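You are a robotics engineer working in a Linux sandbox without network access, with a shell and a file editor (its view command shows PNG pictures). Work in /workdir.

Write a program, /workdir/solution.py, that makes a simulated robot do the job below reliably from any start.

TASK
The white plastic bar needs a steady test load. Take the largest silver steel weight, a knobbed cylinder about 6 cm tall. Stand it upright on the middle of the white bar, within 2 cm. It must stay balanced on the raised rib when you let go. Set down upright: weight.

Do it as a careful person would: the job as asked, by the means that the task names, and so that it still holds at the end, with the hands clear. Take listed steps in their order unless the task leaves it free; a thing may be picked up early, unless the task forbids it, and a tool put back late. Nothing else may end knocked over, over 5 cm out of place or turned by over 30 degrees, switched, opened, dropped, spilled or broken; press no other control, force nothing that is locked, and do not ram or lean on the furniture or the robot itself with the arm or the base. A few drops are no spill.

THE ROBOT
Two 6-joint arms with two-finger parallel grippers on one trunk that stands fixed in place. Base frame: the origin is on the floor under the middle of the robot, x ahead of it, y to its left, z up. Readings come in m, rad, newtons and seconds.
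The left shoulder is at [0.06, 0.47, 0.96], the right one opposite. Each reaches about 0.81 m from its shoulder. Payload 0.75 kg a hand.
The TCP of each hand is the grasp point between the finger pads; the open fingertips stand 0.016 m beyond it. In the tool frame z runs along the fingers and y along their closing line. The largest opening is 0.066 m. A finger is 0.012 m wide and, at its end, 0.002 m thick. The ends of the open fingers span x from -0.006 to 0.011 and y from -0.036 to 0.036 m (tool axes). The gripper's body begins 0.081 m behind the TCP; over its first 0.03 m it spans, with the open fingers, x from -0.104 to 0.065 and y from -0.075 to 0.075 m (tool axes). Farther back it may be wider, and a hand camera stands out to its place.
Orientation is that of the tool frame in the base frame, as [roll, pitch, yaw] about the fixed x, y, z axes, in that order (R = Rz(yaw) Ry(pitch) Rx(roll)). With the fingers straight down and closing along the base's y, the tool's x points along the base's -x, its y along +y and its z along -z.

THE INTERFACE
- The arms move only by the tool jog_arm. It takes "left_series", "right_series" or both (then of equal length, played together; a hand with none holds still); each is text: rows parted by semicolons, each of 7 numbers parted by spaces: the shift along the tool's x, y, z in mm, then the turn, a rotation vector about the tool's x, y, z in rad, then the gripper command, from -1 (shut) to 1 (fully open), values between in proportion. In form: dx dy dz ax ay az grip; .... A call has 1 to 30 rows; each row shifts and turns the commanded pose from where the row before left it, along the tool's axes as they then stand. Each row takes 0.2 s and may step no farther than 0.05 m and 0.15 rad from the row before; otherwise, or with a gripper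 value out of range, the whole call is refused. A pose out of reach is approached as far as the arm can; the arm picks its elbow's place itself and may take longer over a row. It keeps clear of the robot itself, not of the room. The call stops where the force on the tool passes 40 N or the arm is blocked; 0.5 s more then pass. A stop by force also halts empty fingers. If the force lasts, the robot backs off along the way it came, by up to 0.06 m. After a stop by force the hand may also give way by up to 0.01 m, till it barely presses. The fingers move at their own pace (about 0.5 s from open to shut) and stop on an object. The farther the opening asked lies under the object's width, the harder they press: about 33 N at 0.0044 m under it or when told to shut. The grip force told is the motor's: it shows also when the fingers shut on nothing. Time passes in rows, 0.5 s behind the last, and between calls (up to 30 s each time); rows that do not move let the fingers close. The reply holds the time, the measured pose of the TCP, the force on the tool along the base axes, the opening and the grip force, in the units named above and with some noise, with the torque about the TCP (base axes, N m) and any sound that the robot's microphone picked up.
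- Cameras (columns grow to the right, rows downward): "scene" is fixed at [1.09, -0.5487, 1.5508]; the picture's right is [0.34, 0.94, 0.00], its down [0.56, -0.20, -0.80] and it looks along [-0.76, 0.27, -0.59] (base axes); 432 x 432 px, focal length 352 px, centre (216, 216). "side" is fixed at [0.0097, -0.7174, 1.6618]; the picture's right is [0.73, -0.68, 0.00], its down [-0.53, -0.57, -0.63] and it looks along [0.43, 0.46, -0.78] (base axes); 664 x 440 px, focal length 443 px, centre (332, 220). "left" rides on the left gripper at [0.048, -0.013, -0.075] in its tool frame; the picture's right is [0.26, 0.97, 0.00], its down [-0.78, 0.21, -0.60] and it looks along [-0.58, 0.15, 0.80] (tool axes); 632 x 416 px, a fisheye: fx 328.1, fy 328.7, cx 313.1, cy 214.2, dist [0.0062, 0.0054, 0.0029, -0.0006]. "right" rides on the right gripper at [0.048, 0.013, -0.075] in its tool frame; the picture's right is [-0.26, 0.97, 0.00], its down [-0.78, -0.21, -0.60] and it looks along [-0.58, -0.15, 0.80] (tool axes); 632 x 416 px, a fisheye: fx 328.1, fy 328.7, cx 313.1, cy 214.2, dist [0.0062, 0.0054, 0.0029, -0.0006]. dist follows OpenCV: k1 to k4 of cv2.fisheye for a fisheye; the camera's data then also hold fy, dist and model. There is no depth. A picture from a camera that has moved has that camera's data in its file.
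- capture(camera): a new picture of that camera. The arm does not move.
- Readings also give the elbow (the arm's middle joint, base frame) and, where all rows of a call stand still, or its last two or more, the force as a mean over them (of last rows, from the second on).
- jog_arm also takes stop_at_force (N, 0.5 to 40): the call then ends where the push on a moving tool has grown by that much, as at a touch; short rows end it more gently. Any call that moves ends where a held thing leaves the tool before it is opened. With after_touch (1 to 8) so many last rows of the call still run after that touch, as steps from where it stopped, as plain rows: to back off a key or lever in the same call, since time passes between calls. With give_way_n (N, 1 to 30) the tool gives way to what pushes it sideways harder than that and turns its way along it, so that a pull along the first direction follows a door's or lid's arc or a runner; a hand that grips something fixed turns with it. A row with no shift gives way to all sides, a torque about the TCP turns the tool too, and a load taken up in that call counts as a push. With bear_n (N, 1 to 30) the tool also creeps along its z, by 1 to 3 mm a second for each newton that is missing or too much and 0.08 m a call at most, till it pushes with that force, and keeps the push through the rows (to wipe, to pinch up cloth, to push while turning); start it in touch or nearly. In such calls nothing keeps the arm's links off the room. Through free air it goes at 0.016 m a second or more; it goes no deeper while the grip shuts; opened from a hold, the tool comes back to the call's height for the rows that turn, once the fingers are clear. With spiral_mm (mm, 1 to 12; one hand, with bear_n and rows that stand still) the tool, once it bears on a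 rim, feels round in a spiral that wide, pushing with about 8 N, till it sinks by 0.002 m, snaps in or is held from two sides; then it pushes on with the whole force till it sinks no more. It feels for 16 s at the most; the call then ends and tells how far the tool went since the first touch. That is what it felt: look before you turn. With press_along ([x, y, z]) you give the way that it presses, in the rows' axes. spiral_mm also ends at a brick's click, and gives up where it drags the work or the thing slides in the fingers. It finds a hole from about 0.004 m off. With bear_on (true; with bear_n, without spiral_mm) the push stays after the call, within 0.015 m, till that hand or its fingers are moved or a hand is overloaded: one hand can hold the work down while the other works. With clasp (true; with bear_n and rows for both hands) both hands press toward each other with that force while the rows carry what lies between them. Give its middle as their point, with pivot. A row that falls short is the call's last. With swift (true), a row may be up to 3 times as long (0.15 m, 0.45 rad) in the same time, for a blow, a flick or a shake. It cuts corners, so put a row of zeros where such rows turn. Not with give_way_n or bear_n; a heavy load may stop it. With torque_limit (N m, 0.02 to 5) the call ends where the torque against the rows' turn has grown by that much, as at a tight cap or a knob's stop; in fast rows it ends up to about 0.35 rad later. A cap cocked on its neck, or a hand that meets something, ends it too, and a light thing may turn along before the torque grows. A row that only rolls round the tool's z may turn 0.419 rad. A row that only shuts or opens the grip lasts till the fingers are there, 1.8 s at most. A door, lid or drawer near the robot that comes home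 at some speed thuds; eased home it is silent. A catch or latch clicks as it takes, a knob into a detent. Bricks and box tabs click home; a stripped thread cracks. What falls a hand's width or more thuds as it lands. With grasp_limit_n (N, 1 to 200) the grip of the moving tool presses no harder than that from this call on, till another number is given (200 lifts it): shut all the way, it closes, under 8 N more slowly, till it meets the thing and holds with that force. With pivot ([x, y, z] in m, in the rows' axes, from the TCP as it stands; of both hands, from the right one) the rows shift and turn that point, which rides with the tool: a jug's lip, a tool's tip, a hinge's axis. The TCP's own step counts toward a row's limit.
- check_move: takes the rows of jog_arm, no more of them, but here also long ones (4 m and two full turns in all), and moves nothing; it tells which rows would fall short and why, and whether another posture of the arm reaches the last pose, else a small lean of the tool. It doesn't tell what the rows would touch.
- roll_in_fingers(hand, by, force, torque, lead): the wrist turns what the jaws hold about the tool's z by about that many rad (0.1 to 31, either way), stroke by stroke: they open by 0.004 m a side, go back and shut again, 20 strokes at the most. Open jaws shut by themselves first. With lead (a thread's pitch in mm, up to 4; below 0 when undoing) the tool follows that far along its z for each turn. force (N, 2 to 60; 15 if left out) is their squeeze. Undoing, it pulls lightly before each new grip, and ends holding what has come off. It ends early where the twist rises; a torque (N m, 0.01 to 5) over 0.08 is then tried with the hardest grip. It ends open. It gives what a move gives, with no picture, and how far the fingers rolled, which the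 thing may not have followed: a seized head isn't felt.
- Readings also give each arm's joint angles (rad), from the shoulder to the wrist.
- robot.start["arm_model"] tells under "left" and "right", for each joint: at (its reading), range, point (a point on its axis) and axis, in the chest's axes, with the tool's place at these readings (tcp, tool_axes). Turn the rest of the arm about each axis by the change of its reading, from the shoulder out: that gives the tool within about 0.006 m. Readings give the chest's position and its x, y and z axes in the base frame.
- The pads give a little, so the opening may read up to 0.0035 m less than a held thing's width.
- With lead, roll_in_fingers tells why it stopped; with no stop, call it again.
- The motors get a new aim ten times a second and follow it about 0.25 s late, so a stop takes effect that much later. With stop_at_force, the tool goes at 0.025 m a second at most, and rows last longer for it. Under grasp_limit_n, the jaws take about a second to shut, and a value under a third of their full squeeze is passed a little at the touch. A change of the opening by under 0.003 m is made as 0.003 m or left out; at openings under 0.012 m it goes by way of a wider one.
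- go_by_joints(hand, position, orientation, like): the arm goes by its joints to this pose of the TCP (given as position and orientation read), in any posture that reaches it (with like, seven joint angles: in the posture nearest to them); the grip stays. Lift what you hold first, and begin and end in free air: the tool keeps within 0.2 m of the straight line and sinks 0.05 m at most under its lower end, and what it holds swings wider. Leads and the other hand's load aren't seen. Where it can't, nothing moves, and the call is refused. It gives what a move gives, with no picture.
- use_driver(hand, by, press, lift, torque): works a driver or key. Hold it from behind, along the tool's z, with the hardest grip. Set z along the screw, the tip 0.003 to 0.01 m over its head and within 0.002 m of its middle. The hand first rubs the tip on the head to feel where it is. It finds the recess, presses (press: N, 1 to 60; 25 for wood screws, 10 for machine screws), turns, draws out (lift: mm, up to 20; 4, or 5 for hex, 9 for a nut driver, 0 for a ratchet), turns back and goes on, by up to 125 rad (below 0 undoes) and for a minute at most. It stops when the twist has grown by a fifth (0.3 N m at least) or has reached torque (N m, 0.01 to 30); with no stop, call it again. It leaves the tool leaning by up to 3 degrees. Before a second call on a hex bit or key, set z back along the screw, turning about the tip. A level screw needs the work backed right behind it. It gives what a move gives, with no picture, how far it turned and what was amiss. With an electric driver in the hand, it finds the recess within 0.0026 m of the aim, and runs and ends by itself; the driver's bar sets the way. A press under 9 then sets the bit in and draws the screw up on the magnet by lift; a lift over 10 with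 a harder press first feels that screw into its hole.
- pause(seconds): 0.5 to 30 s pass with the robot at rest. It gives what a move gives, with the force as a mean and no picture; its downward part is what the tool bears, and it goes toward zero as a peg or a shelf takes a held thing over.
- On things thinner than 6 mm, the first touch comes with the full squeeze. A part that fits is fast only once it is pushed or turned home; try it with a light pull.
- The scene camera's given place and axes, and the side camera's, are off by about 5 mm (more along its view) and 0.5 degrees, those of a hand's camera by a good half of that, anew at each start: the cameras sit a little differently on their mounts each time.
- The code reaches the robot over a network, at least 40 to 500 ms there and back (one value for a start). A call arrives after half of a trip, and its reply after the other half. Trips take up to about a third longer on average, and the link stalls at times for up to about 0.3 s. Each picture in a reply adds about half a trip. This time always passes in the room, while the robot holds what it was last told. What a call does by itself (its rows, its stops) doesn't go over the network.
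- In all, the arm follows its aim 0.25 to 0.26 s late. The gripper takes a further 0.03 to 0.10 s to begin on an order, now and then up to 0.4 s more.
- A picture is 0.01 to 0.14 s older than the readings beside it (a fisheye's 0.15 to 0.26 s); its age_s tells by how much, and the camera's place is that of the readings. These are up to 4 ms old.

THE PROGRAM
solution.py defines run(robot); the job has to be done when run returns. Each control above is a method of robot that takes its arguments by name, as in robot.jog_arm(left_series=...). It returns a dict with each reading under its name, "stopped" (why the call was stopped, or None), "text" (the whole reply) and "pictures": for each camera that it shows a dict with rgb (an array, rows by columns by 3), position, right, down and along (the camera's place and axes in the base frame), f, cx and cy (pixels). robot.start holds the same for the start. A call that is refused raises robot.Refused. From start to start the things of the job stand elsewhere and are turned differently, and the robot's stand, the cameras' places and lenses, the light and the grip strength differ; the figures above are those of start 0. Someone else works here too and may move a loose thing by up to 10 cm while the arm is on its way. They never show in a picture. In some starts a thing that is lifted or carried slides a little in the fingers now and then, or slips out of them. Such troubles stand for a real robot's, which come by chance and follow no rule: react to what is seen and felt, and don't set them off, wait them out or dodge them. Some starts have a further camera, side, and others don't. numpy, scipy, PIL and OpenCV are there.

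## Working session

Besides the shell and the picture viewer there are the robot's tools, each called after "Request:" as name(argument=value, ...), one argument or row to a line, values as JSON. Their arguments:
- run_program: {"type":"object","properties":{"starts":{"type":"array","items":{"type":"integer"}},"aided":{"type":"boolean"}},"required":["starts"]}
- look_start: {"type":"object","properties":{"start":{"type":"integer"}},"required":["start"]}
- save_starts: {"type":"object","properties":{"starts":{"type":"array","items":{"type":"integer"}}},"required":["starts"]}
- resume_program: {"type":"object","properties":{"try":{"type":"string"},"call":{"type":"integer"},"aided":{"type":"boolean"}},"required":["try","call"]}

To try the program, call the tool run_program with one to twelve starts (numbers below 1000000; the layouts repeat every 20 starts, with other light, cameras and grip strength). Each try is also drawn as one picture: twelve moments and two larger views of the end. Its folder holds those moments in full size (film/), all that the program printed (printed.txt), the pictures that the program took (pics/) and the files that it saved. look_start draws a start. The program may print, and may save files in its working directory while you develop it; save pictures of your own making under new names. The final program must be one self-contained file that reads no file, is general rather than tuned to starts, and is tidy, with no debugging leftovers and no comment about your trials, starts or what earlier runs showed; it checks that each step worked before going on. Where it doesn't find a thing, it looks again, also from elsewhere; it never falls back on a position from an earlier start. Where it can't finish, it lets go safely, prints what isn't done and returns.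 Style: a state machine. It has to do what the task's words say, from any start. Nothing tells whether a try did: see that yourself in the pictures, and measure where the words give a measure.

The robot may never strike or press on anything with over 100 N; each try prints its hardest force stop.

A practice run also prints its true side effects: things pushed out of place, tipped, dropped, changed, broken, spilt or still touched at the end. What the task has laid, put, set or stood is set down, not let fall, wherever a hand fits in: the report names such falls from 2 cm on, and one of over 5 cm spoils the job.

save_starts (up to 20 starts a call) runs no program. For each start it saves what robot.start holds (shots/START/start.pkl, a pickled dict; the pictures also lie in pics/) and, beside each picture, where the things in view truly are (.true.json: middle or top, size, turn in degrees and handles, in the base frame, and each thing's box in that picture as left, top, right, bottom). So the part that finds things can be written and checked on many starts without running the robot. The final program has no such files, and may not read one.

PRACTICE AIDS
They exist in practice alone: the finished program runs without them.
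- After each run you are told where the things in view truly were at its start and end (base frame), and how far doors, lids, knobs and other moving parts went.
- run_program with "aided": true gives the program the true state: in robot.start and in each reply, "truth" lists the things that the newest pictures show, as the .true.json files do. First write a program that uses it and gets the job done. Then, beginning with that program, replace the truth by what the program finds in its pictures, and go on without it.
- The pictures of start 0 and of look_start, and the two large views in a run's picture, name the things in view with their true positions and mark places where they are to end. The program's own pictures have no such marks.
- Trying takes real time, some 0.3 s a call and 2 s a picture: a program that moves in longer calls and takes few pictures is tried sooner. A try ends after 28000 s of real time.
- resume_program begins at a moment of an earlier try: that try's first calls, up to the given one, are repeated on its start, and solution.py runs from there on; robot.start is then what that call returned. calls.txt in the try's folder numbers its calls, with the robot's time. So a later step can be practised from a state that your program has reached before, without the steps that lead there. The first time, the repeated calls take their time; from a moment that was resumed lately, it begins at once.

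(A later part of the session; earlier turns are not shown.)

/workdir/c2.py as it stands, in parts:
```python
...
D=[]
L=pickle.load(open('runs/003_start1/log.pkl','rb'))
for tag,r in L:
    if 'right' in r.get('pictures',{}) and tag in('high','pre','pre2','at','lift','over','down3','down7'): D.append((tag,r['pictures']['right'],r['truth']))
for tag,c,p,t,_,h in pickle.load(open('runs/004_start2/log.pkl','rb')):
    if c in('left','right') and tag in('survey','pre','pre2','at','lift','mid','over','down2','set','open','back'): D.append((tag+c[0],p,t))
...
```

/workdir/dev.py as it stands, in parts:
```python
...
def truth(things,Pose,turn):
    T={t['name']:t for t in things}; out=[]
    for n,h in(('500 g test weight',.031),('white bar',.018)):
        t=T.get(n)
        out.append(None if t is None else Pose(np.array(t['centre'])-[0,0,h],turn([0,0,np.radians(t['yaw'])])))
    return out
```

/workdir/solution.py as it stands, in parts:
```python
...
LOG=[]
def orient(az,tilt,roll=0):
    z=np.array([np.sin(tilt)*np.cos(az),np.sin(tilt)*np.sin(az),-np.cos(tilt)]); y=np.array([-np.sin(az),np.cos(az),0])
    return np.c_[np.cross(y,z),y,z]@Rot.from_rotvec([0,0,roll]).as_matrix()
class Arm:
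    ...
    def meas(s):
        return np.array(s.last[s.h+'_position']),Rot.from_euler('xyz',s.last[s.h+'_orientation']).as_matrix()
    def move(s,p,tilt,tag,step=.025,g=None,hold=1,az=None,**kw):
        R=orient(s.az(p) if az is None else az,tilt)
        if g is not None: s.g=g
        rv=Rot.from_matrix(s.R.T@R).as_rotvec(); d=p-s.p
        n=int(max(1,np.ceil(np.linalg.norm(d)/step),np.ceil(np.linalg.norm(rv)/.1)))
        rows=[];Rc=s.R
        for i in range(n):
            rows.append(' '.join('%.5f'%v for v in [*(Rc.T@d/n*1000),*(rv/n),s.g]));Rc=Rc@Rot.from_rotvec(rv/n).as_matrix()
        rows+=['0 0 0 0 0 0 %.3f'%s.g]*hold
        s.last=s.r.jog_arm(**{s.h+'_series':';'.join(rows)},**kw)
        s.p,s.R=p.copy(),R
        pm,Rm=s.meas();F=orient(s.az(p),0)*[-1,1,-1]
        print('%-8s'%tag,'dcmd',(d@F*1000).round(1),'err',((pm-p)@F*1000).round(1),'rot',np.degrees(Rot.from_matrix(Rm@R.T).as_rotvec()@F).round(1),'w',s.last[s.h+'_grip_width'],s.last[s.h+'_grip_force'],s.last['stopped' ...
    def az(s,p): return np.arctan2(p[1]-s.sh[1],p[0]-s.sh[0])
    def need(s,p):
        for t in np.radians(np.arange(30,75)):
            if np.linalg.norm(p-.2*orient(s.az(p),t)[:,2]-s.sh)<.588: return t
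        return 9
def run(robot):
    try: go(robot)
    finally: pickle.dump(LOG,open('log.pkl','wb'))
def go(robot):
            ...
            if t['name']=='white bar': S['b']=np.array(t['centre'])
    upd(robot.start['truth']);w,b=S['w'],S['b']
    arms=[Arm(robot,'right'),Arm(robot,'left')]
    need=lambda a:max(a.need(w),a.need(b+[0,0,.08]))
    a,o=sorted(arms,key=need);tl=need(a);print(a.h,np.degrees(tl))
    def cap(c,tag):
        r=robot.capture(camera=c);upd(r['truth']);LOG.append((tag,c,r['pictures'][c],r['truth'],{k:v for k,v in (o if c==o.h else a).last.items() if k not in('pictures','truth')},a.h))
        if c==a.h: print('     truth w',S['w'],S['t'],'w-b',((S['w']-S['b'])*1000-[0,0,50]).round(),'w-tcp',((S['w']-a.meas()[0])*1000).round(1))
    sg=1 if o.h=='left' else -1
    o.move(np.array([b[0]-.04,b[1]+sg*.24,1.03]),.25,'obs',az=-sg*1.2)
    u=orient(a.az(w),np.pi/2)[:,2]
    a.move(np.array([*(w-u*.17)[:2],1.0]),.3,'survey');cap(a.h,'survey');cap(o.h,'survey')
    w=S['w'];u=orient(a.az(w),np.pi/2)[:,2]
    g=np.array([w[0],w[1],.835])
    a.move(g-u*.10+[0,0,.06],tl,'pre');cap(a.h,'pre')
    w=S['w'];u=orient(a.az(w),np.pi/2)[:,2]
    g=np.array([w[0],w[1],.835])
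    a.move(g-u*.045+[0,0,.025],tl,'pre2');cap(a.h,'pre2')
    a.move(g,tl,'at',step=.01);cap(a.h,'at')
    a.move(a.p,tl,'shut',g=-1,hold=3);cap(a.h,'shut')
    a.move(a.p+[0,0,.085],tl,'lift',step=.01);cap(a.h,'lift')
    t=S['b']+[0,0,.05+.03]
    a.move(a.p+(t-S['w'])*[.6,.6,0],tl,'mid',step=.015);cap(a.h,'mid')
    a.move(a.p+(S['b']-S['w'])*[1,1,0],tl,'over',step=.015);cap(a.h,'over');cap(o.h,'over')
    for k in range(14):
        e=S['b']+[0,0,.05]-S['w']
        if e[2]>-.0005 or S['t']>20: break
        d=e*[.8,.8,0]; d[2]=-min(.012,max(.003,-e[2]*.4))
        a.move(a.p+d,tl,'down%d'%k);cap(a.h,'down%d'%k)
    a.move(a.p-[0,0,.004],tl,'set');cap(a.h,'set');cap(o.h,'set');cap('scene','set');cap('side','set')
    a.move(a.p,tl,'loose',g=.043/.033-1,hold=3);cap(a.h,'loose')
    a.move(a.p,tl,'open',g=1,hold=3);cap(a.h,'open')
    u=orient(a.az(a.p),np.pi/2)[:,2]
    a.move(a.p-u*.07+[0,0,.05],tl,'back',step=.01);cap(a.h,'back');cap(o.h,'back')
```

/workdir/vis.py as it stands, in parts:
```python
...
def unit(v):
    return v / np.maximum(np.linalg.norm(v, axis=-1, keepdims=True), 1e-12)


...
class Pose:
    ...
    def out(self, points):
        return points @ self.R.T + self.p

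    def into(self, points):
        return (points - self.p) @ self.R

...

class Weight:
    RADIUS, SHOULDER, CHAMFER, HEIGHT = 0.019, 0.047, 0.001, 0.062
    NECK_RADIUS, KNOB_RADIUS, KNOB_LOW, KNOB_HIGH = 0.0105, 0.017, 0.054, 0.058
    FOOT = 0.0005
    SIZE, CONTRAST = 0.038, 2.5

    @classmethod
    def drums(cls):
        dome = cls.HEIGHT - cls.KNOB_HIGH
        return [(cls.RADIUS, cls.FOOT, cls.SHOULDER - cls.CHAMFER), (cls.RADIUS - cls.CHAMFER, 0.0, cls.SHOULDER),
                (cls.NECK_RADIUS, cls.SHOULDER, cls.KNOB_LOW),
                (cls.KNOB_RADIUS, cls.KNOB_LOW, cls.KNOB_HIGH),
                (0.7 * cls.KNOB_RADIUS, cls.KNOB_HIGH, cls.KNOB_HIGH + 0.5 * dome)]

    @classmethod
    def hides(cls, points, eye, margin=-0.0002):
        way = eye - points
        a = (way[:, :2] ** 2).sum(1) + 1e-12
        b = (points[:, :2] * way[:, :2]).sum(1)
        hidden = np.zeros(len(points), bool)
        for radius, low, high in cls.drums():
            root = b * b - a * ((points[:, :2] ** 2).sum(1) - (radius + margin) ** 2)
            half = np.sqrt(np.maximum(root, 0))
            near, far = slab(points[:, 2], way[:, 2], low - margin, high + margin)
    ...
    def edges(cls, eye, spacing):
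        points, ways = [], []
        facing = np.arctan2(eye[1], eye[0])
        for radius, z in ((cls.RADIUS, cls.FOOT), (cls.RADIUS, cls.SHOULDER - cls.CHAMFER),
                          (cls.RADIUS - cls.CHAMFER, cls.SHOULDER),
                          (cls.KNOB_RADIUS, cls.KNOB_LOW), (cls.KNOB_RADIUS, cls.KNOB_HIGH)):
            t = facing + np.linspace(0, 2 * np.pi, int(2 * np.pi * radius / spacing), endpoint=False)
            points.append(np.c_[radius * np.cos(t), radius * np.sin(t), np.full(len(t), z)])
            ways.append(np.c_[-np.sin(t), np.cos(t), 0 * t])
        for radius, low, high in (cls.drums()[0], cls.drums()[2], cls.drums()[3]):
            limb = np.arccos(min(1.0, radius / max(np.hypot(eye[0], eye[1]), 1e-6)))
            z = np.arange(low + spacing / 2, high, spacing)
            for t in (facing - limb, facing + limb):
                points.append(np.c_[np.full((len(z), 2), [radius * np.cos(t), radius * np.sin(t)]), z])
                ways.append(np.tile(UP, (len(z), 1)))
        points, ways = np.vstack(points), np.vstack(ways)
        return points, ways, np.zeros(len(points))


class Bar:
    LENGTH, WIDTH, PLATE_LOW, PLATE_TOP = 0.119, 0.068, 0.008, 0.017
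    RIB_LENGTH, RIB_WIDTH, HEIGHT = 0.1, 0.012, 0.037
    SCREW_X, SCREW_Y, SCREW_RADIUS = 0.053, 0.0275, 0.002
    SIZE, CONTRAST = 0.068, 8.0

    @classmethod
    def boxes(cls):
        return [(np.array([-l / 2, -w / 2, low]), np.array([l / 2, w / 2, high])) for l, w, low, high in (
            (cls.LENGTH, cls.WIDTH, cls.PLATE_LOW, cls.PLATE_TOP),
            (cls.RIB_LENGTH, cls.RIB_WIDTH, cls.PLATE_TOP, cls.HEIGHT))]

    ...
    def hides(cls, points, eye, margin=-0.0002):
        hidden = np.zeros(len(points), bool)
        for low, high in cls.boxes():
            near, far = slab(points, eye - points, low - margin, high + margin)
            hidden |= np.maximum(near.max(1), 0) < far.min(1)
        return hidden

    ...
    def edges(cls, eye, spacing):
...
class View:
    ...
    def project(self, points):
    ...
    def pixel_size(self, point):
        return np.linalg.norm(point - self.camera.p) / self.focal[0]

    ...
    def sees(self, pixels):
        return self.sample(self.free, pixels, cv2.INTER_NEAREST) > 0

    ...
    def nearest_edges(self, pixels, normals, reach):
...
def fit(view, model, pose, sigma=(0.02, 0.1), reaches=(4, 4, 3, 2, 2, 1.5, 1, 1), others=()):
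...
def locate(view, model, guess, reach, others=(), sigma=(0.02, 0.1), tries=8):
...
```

View /workdir/v/a.png

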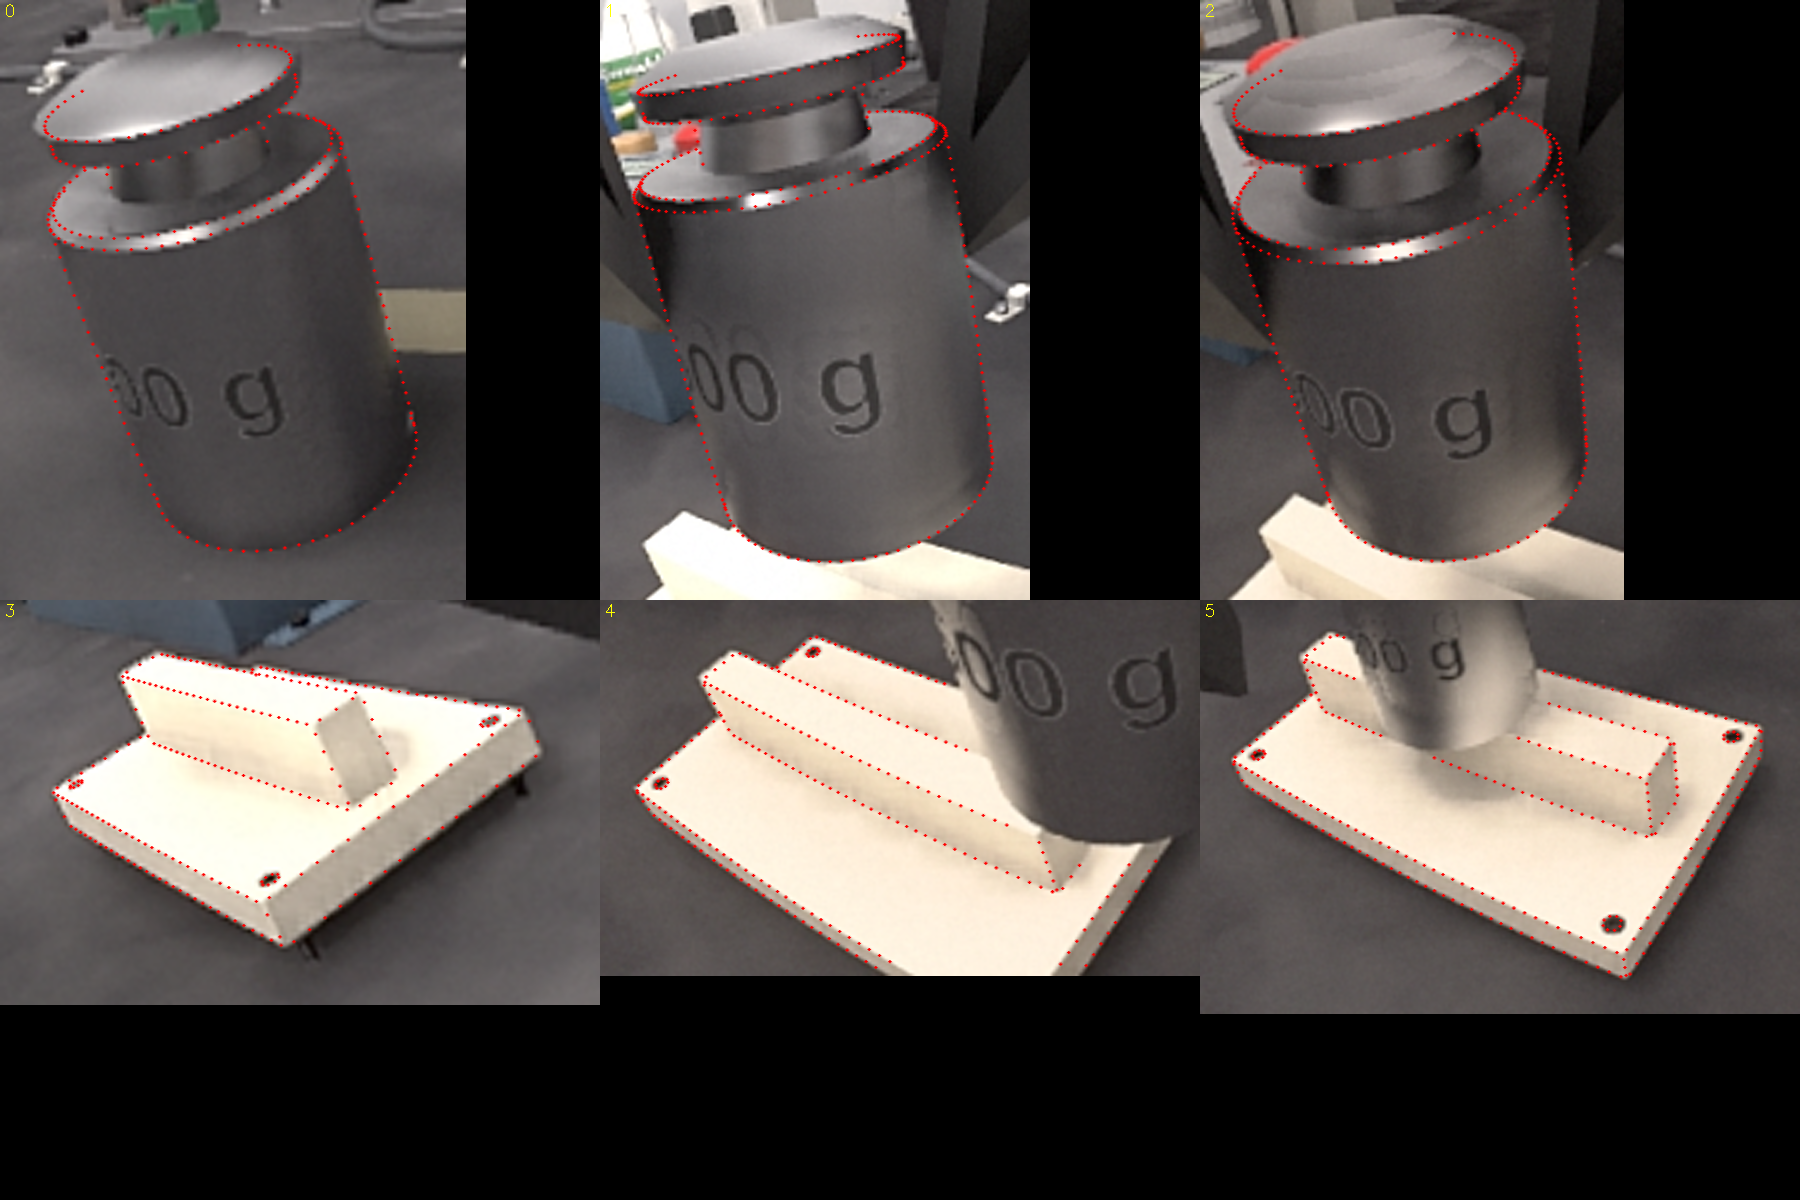

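```bash
cd /workdir; python3 - <<'E'
s=open('solution.py').read()
s=s.replace("        print('%-8s'%tag,'dcmd'","        s.cmd=(p.copy(),tilt)\n        out('%-8s'%tag,'dcmd'").replace("if c==a.h: print(","if c==a.h: out(")
s=s.replace("LOG=[]","LOG=[];TXT=[]\ndef out(*a): TXT.append(' '.join(map(str,a)))")
s=s.replace("    finally: pickle.dump(LOG,open('log.pkl','wb'))","    finally: pickle.dump(LOG,open('log.pkl','wb'));open('out.txt','w').write('\\n'.join(TXT))")
a=s.index("    sg=1 if"); b=s.index("    a.move(a.p,tl,'shut'")
s=s[:a]+'''    sg=1 if o.h=='left' else -1
    o.move(np.array([.36,sg*.47,1.08]),0,'park',step=.04)
    u=orient(a.az(w),np.pi/2)[:,2]
    a.move(np.array([*(w-u*.17)[:2],1.0]),.3,'survey');cap(a.h,'survey')
    steps=[(.10,.07),(.04,.055),(.04,.055),(.022,.03),(.01,.012),(0,0),(0,0)]
    k=0;bias=np.zeros(3)
    while k<len(steps):
        w=S['w'];u=orient(a.az(w),np.pi/2)[:,2];tl=need(a)
        g=np.array([w[0],w[1],.835])-u*steps[k][0]+[0,0,steps[k][1]]
        a.move(g+bias,tl,'pre%d'%k,step=.02);cap(a.h,'pre%d'%k)
        bias+=.8*(g-a.meas()[0])
        if np.linalg.norm(S['w']-w)>.01:
            print('moved at',k,w,S['w'],S['t'],a.meas()[0]);k=1
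            a.move(a.p+[0,0,max(0,.9-a.p[2])],tl,'up')
            if S['t']>20: return
        else: k+=1
'''+s[b:]
s=s.replace(";cap(o.h,'over')","").replace(";cap(o.h,'set')","").replace(";cap(o.h,'back')","")
s=s.replace("    t=S['b']+[0,0,.05+.03]","    if a.last[a.h+'_grip_width']<.03: print('lost');return\n    t=S['b']+[0,0,.05+.03]")
s=s.replace("    for k in range(14):","    for k in range(14):\n        if a.last[a.h+'_grip_width']<.03: print('lost');return")
s=s.replace("    a.move(a.p+(S['b']-S['w'])*[1,1,0]","    if a.last[a.h+'_grip_width']<.03: print('lost');return\n    a.move(a.p+(S['b']-S['w'])*[1,1,0]")
s=s.replace("w=S['w'];u=orient(a.az(w),np.pi/2)[:,2];tl=need(a)","w=S['w'];u=orient(a.az(w),np.pi/2)[:,2];tl=min(need(a),1.2)")
open('solution.py','w').write(s)
E
```

```text
(no output)
```

Request:
run_program(
  starts=[0,7,11,18],
  aided=true,
)

```text
start 0: the program ran to its end; ended at 34 s after 35 calls; force stops 1, the hardest at 40 N; side effects: white bar was pushed out of place; picture: runs/005_start0/film.png
truly, at the start (base frame, m): 500 g test weight middle [0.53, -0.12, 0.831], turned -90.0 degrees; white bar middle [0.55, 0.08, 0.818], turned -90.0 degrees; plus jog button middle [0.642, 0.273, 0.856], slid to -0.0 (shut 0.0, open 0.004); 200 g test weight middle [0.64, -0.615, 0.831], turned -90.0 degrees; minus jog button middle [0.642, 0.313, 0.856], slid to -0.0 (shut 0.0, open 0.004); 100 g test weight middle [0.64, -0.575, 0.826], turned -90.0 degrees; weight block middle [0.64, -0.569, 0.808], turned -90.0 degrees; stop knob middle [0.693, 0.249, 0.879], slid to 0.0 (shut 0.0, open 0.008); sweep button middle [0.642, 0.357, 0.856], slid to -0.0 (shut 0.0, open 0.004); 50 g test weight middle [0.64,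 -0.541, 0.822], turned -90.0 degrees; 20 g test weight middle [0.64, -0.513, 0.819], turned -90.0 degrees; home button middle [0.642, 0.397, 0.856], slid to -0.0 (shut 0.0, open 0.004)
truly, at the end (base frame, m): 500 g test weight middle [0.549, 0.079, 0.831], turned -77.0 degrees; white bar middle [0.551, 0.16, 0.818], turned -89.0 degrees; plus jog button middle [0.642, 0.273, 0.856], slid to -0.0 (shut 0.0, open 0.004); stop knob middle [0.693, 0.249, 0.879], slid to 0.0 (shut 0.0, open 0.008); turntable middle [0.804, 0.0, 0.909], turned to 90.0 degrees (shut 0.0, open 90.0); minus jog button middle [0.642, 0.313, 0.856], slid to -0.0 (shut 0.0, open 0.004); force plate middle [0.822, 0.0, 0.937], slid to -0.0 (shut 0.0, open 0.0); meter switch middle [0.663, -0.267, 0.857], turned to 60.0 degrees (shut 0.0, open 60.0); touch probe middle [0.795, -0.175, 0.872], turned -90.0 degrees; sweep button middle [0.642, 0.357, 0.856], slid to -0.0 (shut 0.0, open 0.004); rubber tip middle [0.795, -0.175, 0.937], turned -90.0 degrees; probe stand middle [0.795, -0.175, 0.827], turned -90.0 degrees; angle dial middle [0.731, 0.307, 0.861], turned to 120.0 degrees (shut -120.0, open 120.0); home button middle [0.642, 0.397, 0.856], slid to -0.0 (shut 0.0, open 0.004); tare button middle [0.675, -0.313, 0.852], slid to -0.0 (shut 0.0, open 0.004); log button middle [0.637, -0.335, 0.852], slid to -0.0 (shut 0.0, open 0.004)
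truly, parts that move: plus jog button slides from 0 (shut) to 4 (open) mm: -0 at the start, -0 to -0 on the way, -0 at the end; minus jog button slides from 0 (shut) to 4 (open) mm: -0 at the start, -0 to -0 on the way, -0 at the end; stop knob slides from 0 (shut) to 8 (open) mm: 0 at the start, 0 to 0 on the way, 0 at the end; sweep button slides from 0 (shut) to 4 (open) mm: -0 at the start, -0 to -0 on the way, -0 at the end; home button slides from 0 (shut) to 4 (open) mm: -0 at the start, -0 to -0 on the way, -0 at the end; drive switch turns from 0 (shut) to 60 (open) degrees: 60 at the start, 60 to 60 on the way, 60 at the end; speed dial turns from -40 (shut) to 40 (open) degrees: 40 at the start, 40 to 40 on the way, 40 at the end; log button slides from 0 (shut) to 4 (open) mm: -0 at the start, -0 to -0 on the way, -0 at the end
right 50.0

start 7: the program ran to its end; ended at 34 s after 35 calls; force stops 2, the hardest at 40 N; side effects: none; picture: runs/005_start7/film.png
truly, at the start (base frame, m): 500 g test weight middle [0.48, -0.07, 0.831], turned -90.0 degrees; white bar middle [0.5, 0.13, 0.818], turned -90.0 degrees; meter switch middle [0.613, -0.217, 0.857], turned to 60.0 degrees (shut 0.0, open 60.0); log button middle [0.587, -0.285, 0.852], slid to -0.0 (shut 0.0, open 0.004); tare button middle [0.625, -0.263, 0.852], slid to -0.0 (shut 0.0, open 0.004); plus jog button middle [0.592, 0.323, 0.856], slid to -0.0 (shut 0.0, open 0.004); clear button middle [0.625, -0.307, 0.852], slid to -0.0 (shut 0.0, open 0.004); minus jog button middle [0.592, 0.363, 0.856], slid to -0.0 (shut 0.0, open 0.004); stop knob middle [0.643, 0.299, 0.879], slid to 0.0 (shut 0.0, open 0.008); unit dial middle [0.613, -0.353, 0.857],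 turned to -40.0 degrees (shut -40.0, open 40.0); rubber tip middle [0.745, -0.125, 0.937], turned -90.0 degrees
truly, at the end (base frame, m): 500 g test weight middle [0.474, -0.04, 0.831], turned -91.0 degrees; white bar middle [0.5, 0.13, 0.818], turned -90.0 degrees; meter switch middle [0.613, -0.217, 0.857], turned to 60.0 degrees (shut 0.0, open 60.0); turntable middle [0.754, 0.05, 0.909], turned to 90.0 degrees (shut 0.0, open 90.0); log button middle [0.587, -0.285, 0.852], slid to -0.0 (shut 0.0, open 0.004); tare button middle [0.625, -0.263, 0.852], slid to -0.0 (shut 0.0, open 0.004); touch probe middle [0.745, -0.125, 0.872], turned -90.0 degrees; rubber tip middle [0.745, -0.125, 0.937], turned -90.0 degrees; probe stand middle [0.745, -0.125, 0.827], turned -90.0 degrees; 50 g test weight middle [0.59, -0.491, 0.822], turned -90.0 degrees; 100 g test weight middle [0.59, -0.525, 0.826], turned -90.0 degrees; 20 g test weight middle [0.59, -0.463, 0.819], turned -90.0 degrees; force plate middle [0.772, 0.05, 0.937], slid to -0.0 (shut 0.0, open 0.0); 200 g test weight middle [0.59, -0.565, 0.831], turned -90.0 degrees; unit dial middle [0.613, -0.353, 0.857], turned to -40.0 degrees (shut -40.0, open 40.0); weight block middle [0.59, -0.519, 0.808], turned -90.0 degrees
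truly, parts that move: meter switch turns from 0 (shut) to 60 (open) degrees: 60 at the start, 60 to 60 on the way, 60 at the end; log button slides from 0 (shut) to 4 (open) mm: -0 at the start, -0 to -0 on the way, -0 at the end; tare button slides from 0 (shut) to 4 (open) mm: -0 at the start, -0 to -0 on the way, -0 at the end; plus jog button slides from 0 (shut) to 4 (open) mm: -0 at the start, -0 to -0 on the way, -0 at the end; clear button slides from 0 (shut) to 4 (open) mm: -0 at the start, -0 to -0 on the way, -0 at the end; minus jog button slides from 0 (shut) to 4 (open) mm: -0 at the start, -0 to -0 on the way, -0 at the end; stop knob slides from 0 (shut) to 8 (open) mm: 0 at the start, 0 to 0 on the way, 0 at the end; unit dial turns from -40 (shut) to 40 (open) degrees: -40 at the start, -40 to -40 on the way, -40 at the end
left 29.999999999999996

start 11: the program ran to its end; ended at 34 s after 38 calls; force stops 2, the hardest at 40 N; side effects: white bar was pushed out of place; picture: runs/005_start11/film.png
truly, at the start (base frame, m): 500 g test weight middle [0.53, -0.07, 0.831], turned -90.0 degrees; white bar middle [0.55, 0.13, 0.818], turned -90.0 degrees; 200 g test weight middle [0.64, -0.565, 0.831], turned -90.0 degrees; 100 g test weight middle [0.64, -0.525, 0.826], turned -90.0 degrees; plus jog button middle [0.642, 0.323, 0.856], slid to -0.0 (shut 0.0, open 0.004); weight block middle [0.64, -0.519, 0.808], turned -90.0 degrees; 50 g test weight middle [0.64, -0.491, 0.822], turned -90.0 degrees
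truly, at the end (base frame, m): 500 g test weight middle [0.57, 0.12, 0.831], turned -69.0 degrees; white bar middle [0.539, 0.193, 0.818], turned -77.0 degrees; plus jog button middle [0.642, 0.323, 0.856], slid to -0.0 (shut 0.0, open 0.004); stop knob middle [0.693, 0.299, 0.879], slid to 0.0 (shut 0.0, open 0.008); minus jog button middle [0.642, 0.363, 0.856], slid to -0.0 (shut 0.0, open 0.004); angle dial middle [0.731, 0.357, 0.861], turned to 120.0 degrees (shut -120.0, open 120.0); turntable middle [0.804, 0.05, 0.909], turned to 90.0 degrees (shut 0.0, open 90.0); speed dial middle [0.689, 0.423, 0.861], turned to 40.0 degrees (shut -40.0, open 40.0); force plate middle [0.822, 0.05, 0.937], slid to -0.0 (shut 0.0, open 0.0); 50 g test weight middle [0.64, -0.491, 0.822], turned -90.0 degrees; 100 g test weight middle [0.64, -0.525, 0.826], turned -90.0 degrees; 20 g test weight middle [0.64, -0.463, 0.819], turned -90.0 degrees; 200 g test weight middle [0.64, -0.565, 0.831], turned -90.0 degrees; weight block middle [0.64, -0.519, 0.808], turned -90.0 degrees; unit dial middle [0.663, -0.353, 0.857], turned to -40.0 degrees (shut -40.0, open 40.0); touch probe middle [0.795, -0.125, 0.872], turned -90.0 degrees
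truly, parts that move: plus jog button slides from 0 (shut) to 4 (open) mm: -0 at the start, -0 to -0 on the way, -0 at the end; unit dial turns from -40 (shut) to 40 (open) degrees: -40 at the start, -40 to -40 on the way, -40 at the end; log button slides from 0 (shut) to 4 (open) mm: -0 at the start, -0 to -0 on the way, -0 at the end; clear button slides from 0 (shut) to 4 (open) mm: -0 at the start, -0 to -0 on the way, -0 at the end; tare button slides from 0 (shut) to 4 (open) mm: -0 at the start, -0 to -0 on the way, -0 at the end; stop knob slides from 0 (shut) to 8 (open) mm: 0 at the start, 0 to 0 on the way, 0 at the end; meter switch turns from 0 (shut) to 60 (open) degrees: 60 at the start, 60 to 60 on the way, 60 at the end; turntable turns from 0 (shut) to 90 (open) degrees: 90 at the start, 90 to 90 on the way, 90 at the end
left 40.0
moved at 1 [ 0.53  -0.07   0.831] [ 0.583 -0.099  0.831] 0 [ 0.5032 -0.0378  0.8863]

start 18: the program ran to its end; ended at 46 s after 51 calls; force stops 0; side effects: none; picture: runs/005_start18/film.png
truly, at the start (base frame, m): 500 g test weight middle [0.43, -0.02, 0.831], turned -90.0 degrees; white bar middle [0.45, 0.18, 0.818], turned -90.0 degrees; plus jog button middle [0.542, 0.373, 0.856], slid to -0.0 (shut 0.0, open 0.004); minus jog button middle [0.542, 0.413, 0.856], slid to -0.0 (shut 0.0, open 0.004); stop knob middle [0.593, 0.349, 0.879], slid to 0.0 (shut 0.0, open 0.008); meter switch middle [0.563, -0.167, 0.857], turned to 60.0 degrees (shut 0.0, open 60.0); sweep button middle [0.542, 0.457, 0.856], slid to -0.0 (shut 0.0, open 0.004); log button middle [0.537, -0.235, 0.852], slid to -0.0 (shut 0.0, open 0.004); tare button middle [0.575, -0.213, 0.852], slid to -0.0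 (shut 0.0, open 0.004); speed dial middle [0.589, 0.473, 0.861], turned to 40.0 degrees (shut -40.0, open 40.0); angle dial middle [0.631, 0.407, 0.861], turned to 120.0 degrees (shut -120.0, open 120.0); clear button middle [0.575, -0.257, 0.852], slid to -0.0 (shut 0.0, open 0.004); rubber tip middle [0.695, -0.075, 0.937], turned -90.0 degrees; touch probe middle [0.695, -0.075, 0.872], turned -90.0 degrees; turntable middle [0.704, 0.1, 0.909], turned to 90.0 degrees (shut 0.0, open 90.0); probe stand middle [0.695, -0.075, 0.827], turned -90.0 degrees
truly, at the end (base frame, m): 500 g test weight middle [0.452, 0.178, 0.868], turned -74.0 degrees; white bar middle [0.45, 0.18, 0.818], turned -90.0 degrees; plus jog button middle [0.542, 0.373, 0.856], slid to -0.0 (shut 0.0, open 0.004); stop knob middle [0.593, 0.349, 0.879], slid to 0.0 (shut 0.0, open 0.008); minus jog button middle [0.542, 0.413, 0.856], slid to -0.0 (shut 0.0, open 0.004); sweep button middle [0.542, 0.457, 0.856], slid to -0.0 (shut 0.0, open 0.004); angle dial middle [0.631, 0.407, 0.861], turned to 120.0 degrees (shut -120.0, open 120.0); 100 g test weight middle [0.54, -0.475, 0.826], turned -90.0 degrees; 200 g test weight middle [0.54, -0.515, 0.831], turned -90.0 degrees; 50 g test weight middle [0.54, -0.441, 0.822], turned -90.0 degrees; 20 g test weight middle [0.54, -0.413, 0.819], turned -90.0 degrees; speed dial middle [0.589, 0.473, 0.861], turned to 40.0 degrees (shut -40.0, open 40.0); weight block middle [0.54, -0.469, 0.808], turned -90.0 degrees; turntable middle [0.704, 0.1, 0.909], turned to 90.0 degrees (shut 0.0, open 90.0); unit dial middle [0.563, -0.303, 0.857], turned to -40.0 degrees (shut -40.0, open 40.0); force plate middle [0.722, 0.1, 0.937], slid to -0.0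 (shut 0.0, open 0.0)
truly, parts that move: plus jog button slides from 0 (shut) to 4 (open) mm: -0 at the start, -0 to -0 on the way, -0 at the end; minus jog button slides from 0 (shut) to 4 (open) mm: -0 at the start, -0 to -0 on the way, -0 at the end; stop knob slides from 0 (shut) to 8 (open) mm: 0 at the start, 0 to 0 on the way, 0 at the end; meter switch turns from 0 (shut) to 60 (open) degrees: 60 at the start, 60 to 60 on the way, 60 at the end; sweep button slides from 0 (shut) to 4 (open) mm: -0 at the start, -0 to -0 on the way, -0 at the end; log button slides from 0 (shut) to 4 (open) mm: -0 at the start, -0 to -0 on the way, -0 at the end; tare button slides from 0 (shut) to 4 (open) mm: -0 at the start, -0 to -0 on the way, -0 at the end; speed dial turns from -40 (shut) to 40 (open) degrees: 40 at the start, 40 to 40 on the way, 40 at the end
left 29.999999999999996
```

```bash
cd /workdir; for s in 0 7 11; do echo == $s; sed -e 's/w-b.*w-tcp/wt/; s/(the readings are from after the stop)//; s/; the commanded.*one//' runs/005_start$s/out.txt | tr -s ' ' | paste -sd' ' | sed 's/ \([a-z0-9]*\) dcmd/\n\1 dcmd/g' | cut -c1-260 | sed -n '4,16p'; done
```

```text
== 0
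pre1 dcmd [ 59.5 1.3 -15.1] err [-3.9 -4. -5.9] rot [-0.8 0.7 -0. ] w 0.066 0.1 11.7  truth w [ 0.53 -0.12 0.831] 0 wt [ 34.1 28.6 -53. ]
pre2 dcmd [3.6 2. 4.8] err [-4.3 -5.1 -7.5] rot [-0.7 0.7 -0.2] w 0.066 0.1 12.9  truth w [ 0.53 -0.12 0.831] 0 wt [ 32.1 25.9 -56.2]
pre3 dcmd [ 19. 1.1 -22.8] err [-5.1 -3.5 -7.9] rot [-0.9 1.4 0.1] w 0.066 0.1 14.2  truth w [ 0.53 -0.12 0.831] 0 wt [ 19.2 12.8 -33.1]
pre4 dcmd [ 12.8 -1. -17.3] err [-4.9 -3.2 -8. ] rot [-1.1 1.4 0.1] w 0.066 0.1 15.7  truth w [ 0.53 -0.12 0.831] 0 wt [ 8.4 5.5 -15.7]
pre5 dcmd [ 10. -0.5 -11.8] err [-4.8 -2.4 -8. ] rot [-1.1 1.5 0.2] w 0.066 0.1 16.8  truth w [ 0.53 -0.12 0.831] 0 wt [ 0.5 -0.8 -3.9]
pre6 dcmd [-0.1 -0.8 0.1] err [-4.4 -1.5 -7.8] rot [-1.2 1.3 0.4] w 0.066 0.1 18.0  truth w [ 0.53 -0.12 0.831] 0 wt [ 0.3 -1.1 -4.2]
shut dcmd [0. 0. 0.] err [-3.5 -1.2 -7.6] rot [-0.9 1.1 0.1] w 0.0375 32.7 19.8  truth w [ 0.533 -0.123 0.831] 0 wt [ 2.8 -4.9 -4.4]
lift dcmd [ 0. 0. 85.] err [ -7.6 -1.8 -91.9] rot [-0.8 3. 0.5] w 0.0374 33.0 21.4  truth w [ 0.53 -0.126 0.831] 0 wt [ 2.7 -4.9 -5.1]
mid dcmd [95.4 79.5 0. ] err [ -9. -5.4 -78. ] rot [-0.6 1.9 0.3] w 0.0374 33.5 24.1  truth w [ 0.545 -0.005 0.845] 1 wt [ 3.3 -3.4 -5. ]
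over dcmd [67.5 52. 0. ] err [ -9.2 -4.8 -82.8] rot [-0.5 2.4 0.2] w 0.0374 32.5 stopped in row 7 (right hand): the force on the tool passed its limit at 40 N 26.6  truth w [0.55 0.081 0.839] 1 wt [ 3.1 -2.4 -6.2]
set dcmd [ 0. 0. -4.] err [-10.9 -5.2 -83.6] rot [-0.6 2.7 0.2] w 0.0374 33.2 27.8  truth w [0.549 0.079 0.835] 1 wt [ 2.9 -2.9 -5.4]
loose dcmd [0. 0. 0.] err [ -9.1 -5.6 -79.3] rot [-0.8 2.3 0.2] w 0.0435 0.0 29.6  truth w [0.549 0.079 0.831] 0 wt [ 1.4 -4. -13.7]
open dcmd [0. 0. 0.] err [ -8.8 -5.8 -79.6] rot [-0.9 2.1 0.3] w 0.066 0.0 31.4  truth w [0.549 0.079 0.831] 0 wt [ 1.1 -4.1 -13.4]
== 7
pre1 dcmd [ 58.6 0.4 -19. ] err [-1.8 -0.8 0.9] rot [ 0.3 -0. -0.2] w 0.066 0.0 9.8  truth w [ 0.48 -0.07 0.831] 0 wt [ 26.8 -33.9 -55.9]
pre2 dcmd [2.6 0.3 2.5] err [-1.3 -0.6 0.7] rot [ 0.3 -0.1 -0.3] w 0.066 0.1 11.3  truth w [ 0.48 -0.07 0.831] 0 wt [ 24.6 -31.8 -58.2]
pre3 dcmd [ 18.2 -0.1 -24.4] err [-1. -0.3 1.5] rot [ 0.3 0. -0.2] w 0.066 0.0 12.9  truth w [ 0.48 -0.07 0.831] 0 wt [ 13.1 -17.3 -34.6]
pre4 dcmd [ 11.8 -0.2 -18.5] err [-0.5 0. 1.2] rot [ 0.3 0. -0.1] w 0.066 0.1 14.5  truth w [ 0.48 -0.07 0.831] 0 wt [ 5.5 -7.7 -15.8]
pre5 dcmd [ 9.6 -0.3 -11.8] err [-0.5 0.4 1.4] rot [ 0.3 0. -0.1] w 0.066 0.1 15.9  truth w [ 0.48 -0.07 0.831] 0 wt [-0.5 -0.2 -4.2]
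pre6 dcmd [-0.1 -0.4 -0.2] err [-0.1 1. 1.8] rot [ 0.3 0. -0.1] w 0.066 0.0 17.3  truth w [ 0.48 -0.07 0.831] 0 wt [-0.7 -0.1 -4.4]
shut dcmd [0. 0. 0.] err [-0.2 0.5 1.8] rot [ 0.2 0.2 -0.1] w 0.0378 28.6 19.2  truth w [ 0.481 -0.069 0.831] 0 wt [ 0.7 1.2 -4.4]
lift dcmd [ 0. 0. 85.] err [ -3.2 0.6 -23.8] rot [ 0.2 2.3 -0. ] w 0.0378 28.6 22.2  truth w [ 0.479 -0.067 0.89 ] 1 wt [ 0.4 0.7 -4.8]
mid dcmd [-73.6 93.4 0. ] err [ 62.1 -87.5 -51.2] rot [ 0.4 4.8 -7.5] w 0.0375 28.7 stopped in row 3 (left hand): the force on the tool passed its limit at 40 N 23.6  truth w [ 0.475 -0.057 0.863] 3 wt [-1. 1.4 -4.4]
over dcmd [-63.3 177.7 0. ] err [ 86.9 -264.8 -85.1] rot [ 1.6 7.9 -23.3] w 0.0375 28.6 stopped in row 3 (left hand): the force on the tool passed its limit at 40 N 25.1  truth w [ 0.473 -0.039 0.831] 0 wt [-0.8 1.6 -2.5]
set dcmd [ 0. 0. -4.] err [ 88.1 -266.5 -81. ] rot [ 1.6 7.6 -23.3] w 0.0375 29.1 26.5  truth w [ 0.474 -0.04 0.831] 0 wt [-0.1 2.7 -2.6]
loose dcmd [0. 0. 0.] err [ 88.3 -267.1 -80.6] rot [ 1.5 7.5 -23.6] w 0.0425 0.1 29.1  truth w [ 0.474 -0.04 0.831] 0 wt [ 0. 3.3 -3. ]
open dcmd [0. 0. 0.] err [ 88.7 -267.7 -80.3] rot [ 1.5 7.4 -23.6] w 0.0657 0.0 31.1  truth w [ 0.474 -0.04 0.831] 0 wt [-0.1 4. -3.3]
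== 11
pre1 dcmd [ 58.2 -0.7 -20.8] err [-0.1 1.7 2.1] rot [0.2 0. 0.3] w 0.0659 0.0 8.7  truth w [ 0.583 -0.099 0.831] 0 wt [ 79.8 -61.2 -55.3]
up dcmd [ 0. 0. 15.8] err [ -1.5 2.1 -11.1] rot [0.2 1.1 0.3] w 0.0659 0.0 9.8
pre1 dcmd [ 58.7 17.7 -12.8] err [-1.2 -2. 1.1] rot [ 0. 0.7 -0.1] w 0.0659 0.0 11.8  truth w [ 0.583 -0.099 0.831] 0 wt [ 30.6 -28.2 -57.3]
pre2 dcmd [1.2 2.8 1.4] err [-1. -2.8 1.8] rot [-0. 0.3 -0.2] w 0.0659 0.0 12.9  truth w [ 0.583 -0.099 0.831] 0 wt [ 28.3 -28.5 -59.4]
pre3 dcmd [ 18.1 1.2 -25.3] err [ 2.2 -0.3 9.4] rot [ 0.4 -0.6 -0.2] w 0.0659 0.0 14.2  truth w [ 0.585 -0.101 0.831] 0 wt [ 13.1 -17.4 -41.6]
pre4 dcmd [ 12.3 -1.7 -24.1] err [0.1 1.5 2.2] rot [-0.1 0.3 0.2] w 0.0659 0.0 15.4  truth w [ 0.583 -0.101 0.831] 0 wt [ 4.1 -9.9 -10.4]
pre5 dcmd [ 9.8 -3.2 -7.5] err [ 0.4 3.3 19.3] rot [-0.2 -0.9 0.4] w 0.0659 0.0 stopped in row 2 (left hand): the force on the tool passed its limit at 40 N 16.7  truth w [ 0.583 -0.101 0.831] 0 wt [ -1.6 -1.5 -19.9]
pre6 dcmd [ 0. -1.8 -12.7] err [ 1.4 5.3 35.6] rot [-0.3 -1.8 0.6] w 0.0659 0.0 17.8  truth w [ 0.583 -0.101 0.831] 0 wt [ -2.6 -0.9 -23.5]
shut dcmd [0. 0. 0.] err [ 1.8 7.1 35.8] rot [-0.1 -1.8 0.7] w 0.0346 24.0 19.4  truth w [ 0.572 -0.111 0.831] 0 wt [-15.1 -11.8 -23.7]
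lift dcmd [ 0. 0. 85.] err [ -5.7 5.1 -49.8] rot [-0.3 2.3 0.8] w 0.0346 23.9 stopped in row 8 (left hand): the force on the tool passed its limit at 40 N 21.6  truth w [ 0.567 -0.105 0.831] 0 wt [-13.6 -10. -23.1]
mid dcmd [-98.8 101.1 0. ] err [ 80.5 -86.5 -49.7] rot [ 0. 1.7 -6.6] w 0.0344 24.0 22.6  truth w [ 0.562 -0.09 0.831] 0 wt [-14.1 -10.3 -23.2]
over dcmd [-97. 197.8 0. ] err [ 71.7 -97.6 -52.8] rot [ 0.3 2.5 -6.4] w 0.0346 23.7 26.6  truth w [0.571 0.119 0.831] 1 wt [-15.3 -21.5 -20.1]
set dcmd [ 0. 0. -4.] err [ 71.5 -97.2 -48.8] rot [ 0.3 2.3 -6.2] w 0.0346 23.7 27.7  truth w [0.571 0.12 0.831] 1 wt [-15.3 -21. -20.1]
```

```bash
cd /workdir; python3 - <<'E'
import pickle
for s,tags in((0,['shut','lift','mid']),(7,['lift','mid','over']),(11,['pre4','pre5','lift','mid'])):
    for tag,c,p,t,r,h in pickle.load(open(f'runs/005_start{s}/log.pkl','rb')):
        if tag in tags:
            print(s,tag,r[h+'_contact_force'],r.get(h+'_mean force'),r[h+'_joint angles'])
            print('    ',[l for l in r['text'].split('\n') if not l.startswith(('left_','right_','chest','clock','left joints','right joints'))],[k for k in r if not k.startswith(('left','right','chest','clock','text','stopped'))])
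E
sed -n 17,22p runs/005_start0/calls.txt | cut -c1-250
```

```text
0 shut [-7.7, -5.1, 6.4] [-8.91, -5.39, 6.44] [0.646, 0.602, 0.0, 1.728, 0.218, -0.042, -0.232]
     [] []
0 lift [9.9, 7.6, -14.9] None [0.641, 0.592, 0.0, 1.726, 0.333, 0.003, -0.353]
     ["right hand out of reach, approached as far as the arm can: row 4 (row 4: the arm can't take that pose from this posture; short by 0.01 m and 0.017 rad)"] []
0 mid [-18.0, -19.1, -1.1] None [0.77, 0.808, 0.0, 1.25, 0.017, 0.243, -0.035]
     [] []
7 lift [-14.1, 17.7, -10.1] None [0.909, 1.042, 0.0, 0.49, -0.003, 1.127, -0.002]
     [] []
7 mid [-20.5, 25.4, -5.0] None [0.904, 1.03, 0.0, 0.59, -0.003, 1.082, 0.002]
     ['stops so far: 1, the hardest at 40 N', 'stopped in row 3 (left hand): the force on the tool passed its limit at 40 N (the readings are from after the stop); the commanded pose is now the measured one'] ['stops so far']
7 over [-20.4, 26.7, -3.2] None [0.892, 1.018, 0.0, 0.716, -0.005, 1.026, 0.01]
     ['stops so far: 2, the hardest at 40 N', 'stopped in row 3 (left hand): the force on the tool passed its limit at 40 N (the readings are from after the stop); the commanded pose is now the measured one'] ['stops so far']
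11 pre4 [-15.7, 17.4, 5.3] None [0.824, 1.162, 0.0, 0.782, 0.003, 0.002, -0.002]
     [] []
11 pre5 [9.3, -11.3, -0.2] None [0.827, 1.204, 0.0, 0.677, -0.026, 0.045, 0.03]
     ['left hand out of reach, approached as far as the arm can: row 1 (row 1: joint 2 at its end (1 is at the shoulder); short by 0.003 m and 0.0 rad)', 'stops so far: 1, the hardest at 40 N', 'stopped in row 2 (left hand): the force on the tool passed its limit at 40 N (the readings are from after the stop); the commanded pose is now the measured one'] ['stops so far']
11 lift [2.0, -3.3, 1.5] None [0.827, 1.164, 0.0, 0.712, -0.049, 0.108, 0.056]
     ['stops so far: 2, the hardest at 40 N', 'stopped in row 8 (left hand): the force on the tool passed its limit at 40 N (the readings are from after the stop); the commanded pose is now the measured one'] ['stops so far']
11 mid [16.7, -23.2, -3.8] None [0.817, 1.086, 0.0, 0.88, -0.054, 0.005, 0.054]
     ["left hand out of reach, approached as far as the arm can: row 2 (row 2: the arm can't take that pose from this posture; short by 0.007 m and 0.017 rad)", 'stops so far: 2, the hardest at 40 N'] ['stops so far']
17 18.1 s capture
18 19.8 s jog_arm
19 19.9 s capture
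20 21.4 s jog_arm
21 21.5 s capture
22 24.1 s jog_arm
```

```bash
cd /workdir; python3 - <<'E'
s=open('vis.py').read()
a=s.index("class Weight:"); b=s.index("    @classmethod\n    def hides(cls, points, eye, margin=-0.0002):\n        way")
s=s[:a]+'''class Weight:
    RADIUS, SHOULDER, CHAMFER, HEIGHT = 0.019, 0.047, 0.001, 0.062
    NECK_RADIUS, KNOB_RADIUS, KNOB_LOW, KNOB_HIGH = 0.0101, 0.0162, 0.0546, 0.0578
    FOOT = 0.0005
    KNOB_R2=0.0156; NECK_FOOT=0.047; CH2=0.001
    SIZE, CONTRAST = 0.038, 2.5

    @classmethod
    def drums(cls):
        dome = cls.HEIGHT - cls.KNOB_HIGH
        return [(cls.RADIUS, cls.FOOT, cls.SHOULDER - cls.CHAMFER), (cls.RADIUS - cls.CH2, 0.0, cls.SHOULDER),
                (cls.NECK_RADIUS, cls.SHOULDER, cls.KNOB_LOW),
                (min(cls.KNOB_RADIUS,cls.KNOB_R2), cls.KNOB_LOW, cls.KNOB_HIGH),
                (0.7 * cls.KNOB_RADIUS, cls.KNOB_HIGH, cls.KNOB_HIGH + 0.5 * dome)]

'''+s[b:]
s=s.replace("""(cls.RADIUS - cls.CHAMFER, cls.SHOULDER),
                          (cls.KNOB_RADIUS, cls.KNOB_LOW)""","""(cls.RADIUS - cls.CH2, cls.SHOULDER), (cls.NECK_RADIUS, cls.NECK_FOOT),
                          (cls.KNOB_R2, cls.KNOB_LOW)""")
s=s.replace("0.119, 0.068, 0.008, 0.017","0.119, 0.0682, 0.009, 0.0185").replace("0.1, 0.012, 0.037","0.1014, 0.0122, 0.037").replace("0.053, 0.0275, 0.002","0.05386, 0.0285, 0.0018")
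open('vis.py','w').write(s)
E
cat > c4.py <<'E'
from vis import *; from dev import *
D=[]
for tag,r in pickle.load(open('runs/003_start1/log.pkl','rb')):
    if 'right' in r.get('pictures',{}) and tag not in('open','back'): D.append((tag,r['pictures']['right'],r['truth']))
for run in ('004_start2','005_start0','005_start7','005_start18'):
    for tag,c,p,t,_,h in pickle.load(open(f'runs/{run}/log.pkl','rb')):
        if c in('left','right'): D.append((run[4:]+tag+c[0],p,t))
iw=[];ib=[]
for tag,p,t in D:
    v=View(p); w,b=truth(t,Pose,turn)
    if w is None or b is None: continue
    fw=locate(v,Weight,w,.02); o=[(Weight,fw[0])]; fb=locate(v,Bar,b,.025,o)
    if fw[1]>.5 and fw[2]>.95 and np.linalg.norm(fw[0].p-v.camera.p)<.2: iw.append([v,fw[0],()])
    if fb[1]>.58 and np.linalg.norm(fb[0].p-v.camera.p)<.3: ib.append([v,fb[0],o])
print(len(D),len(iw),len(ib))
def calib(model,items,names):
    for it_ in range(7):
        H=np.eye(len(names))*1e3; g=np.zeros(len(names)); sc=[]
        for it in items:
            v=it[0]; pose,m,_=fit(v,model,it[1],(.02,.1),(1.5,1,1),it[2]); it[1]=pose; sc.append(m)
            eye=pose.into(v.camera.p); sp=4*v.pixel_size(pose.p)
            P,W,_=model.edges(eye,sp); ok=~model.hides(P,eye)
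            for o,pl in it[2]: ok&=~o.hides(pl.into(pose.out(P)),pl.into(v.camera.p),.001)
            X=pose.out(P); px=v.project(X); ok&=v.sees(px)
            n=unit((v.project(X+1e-4*W@pose.R.T)-px)[:,::-1]*[-1,1])
            off,st=v.nearest_edges(px,n,1.5)
            mo=[np.broadcast_to(a,X.shape) for a in np.eye(3)]+[np.cross(a,X-pose.p) for a in np.eye(3)]
            bad=False
            for nm in names:
                v0=getattr(model,nm); setattr(model,nm,v0+1e-6); P2=model.edges(eye,sp)[0]; setattr(model,nm,v0)
                if P2.shape!=P.shape: bad=True;break
                mo.append((P2-P)@pose.R.T/1e-6)
            if bad: continue
            J=np.stack([((v.project(X+1e-5*m)-px)*n).sum(1)/1e-5 for m in mo],1)
            wt=ok*st/(1+(off/.9)**2)**2
            A=J.T@(J*wt[:,None])+np.diag([1e3]*3+[100]*3+[0]*len(names)); bb=J.T@(wt*off)
            K=A[6:,:6]@np.linalg.inv(A[:6,:6]); H+=A[6:,6:]-K@A[:6,6:]; g+=bb[6:]-K@bb[:6]
        d=np.linalg.solve(H,g)
        for nm,x in zip(names,d): setattr(model,nm,float(getattr(model,nm)+x))
        if it_>4: print(round(np.mean(sc),3),{n:round(getattr(model,n)*1000,2) for n in names},flush=True)
calib(Weight,iw,['SHOULDER','CHAMFER','CH2','NECK_RADIUS','NECK_FOOT','KNOB_RADIUS','KNOB_R2','KNOB_LOW','KNOB_HIGH'])
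calib(Bar,ib,['WIDTH','PLATE_LOW','PLATE_TOP','RIB_LENGTH','RIB_WIDTH','SCREW_X','SCREW_Y','SCREW_RADIUS'])
E
time python3 c4.py
```

```text
94 52 22
0.644 {'SHOULDER': 47.89, 'CHAMFER': 1.07, 'CH2': 1.0, 'NECK_RADIUS': 10.25, 'NECK_FOOT': 48.04, 'KNOB_RADIUS': 16.71, 'KNOB_R2': 16.07, 'KNOB_LOW': 55.82, 'KNOB_HIGH': 59.26}
0.645 {'SHOULDER': 47.91, 'CHAMFER': 1.07, 'CH2': 1.0, 'NECK_RADIUS': 10.25, 'NECK_FOOT': 48.06, 'KNOB_RADIUS': 16.73, 'KNOB_R2': 16.09, 'KNOB_LOW': 55.86, 'KNOB_HIGH': 59.29}
0.771 {'WIDTH': 67.52, 'PLATE_LOW': 9.17, 'PLATE_TOP': 18.68, 'RIB_LENGTH': 101.58, 'RIB_WIDTH': 12.06, 'SCREW_X': 54.27, 'SCREW_Y': 28.46, 'SCREW_RADIUS': 2.0}
0.771 {'WIDTH': 67.51, 'PLATE_LOW': 9.17, 'PLATE_TOP': 18.68, 'RIB_LENGTH': 101.58, 'RIB_WIDTH': 12.06, 'SCREW_X': 54.27, 'SCREW_Y': 28.46, 'SCREW_RADIUS': 2.0}
real	0m33.345s
user	0m32.181s
sys	0m0.890s
```

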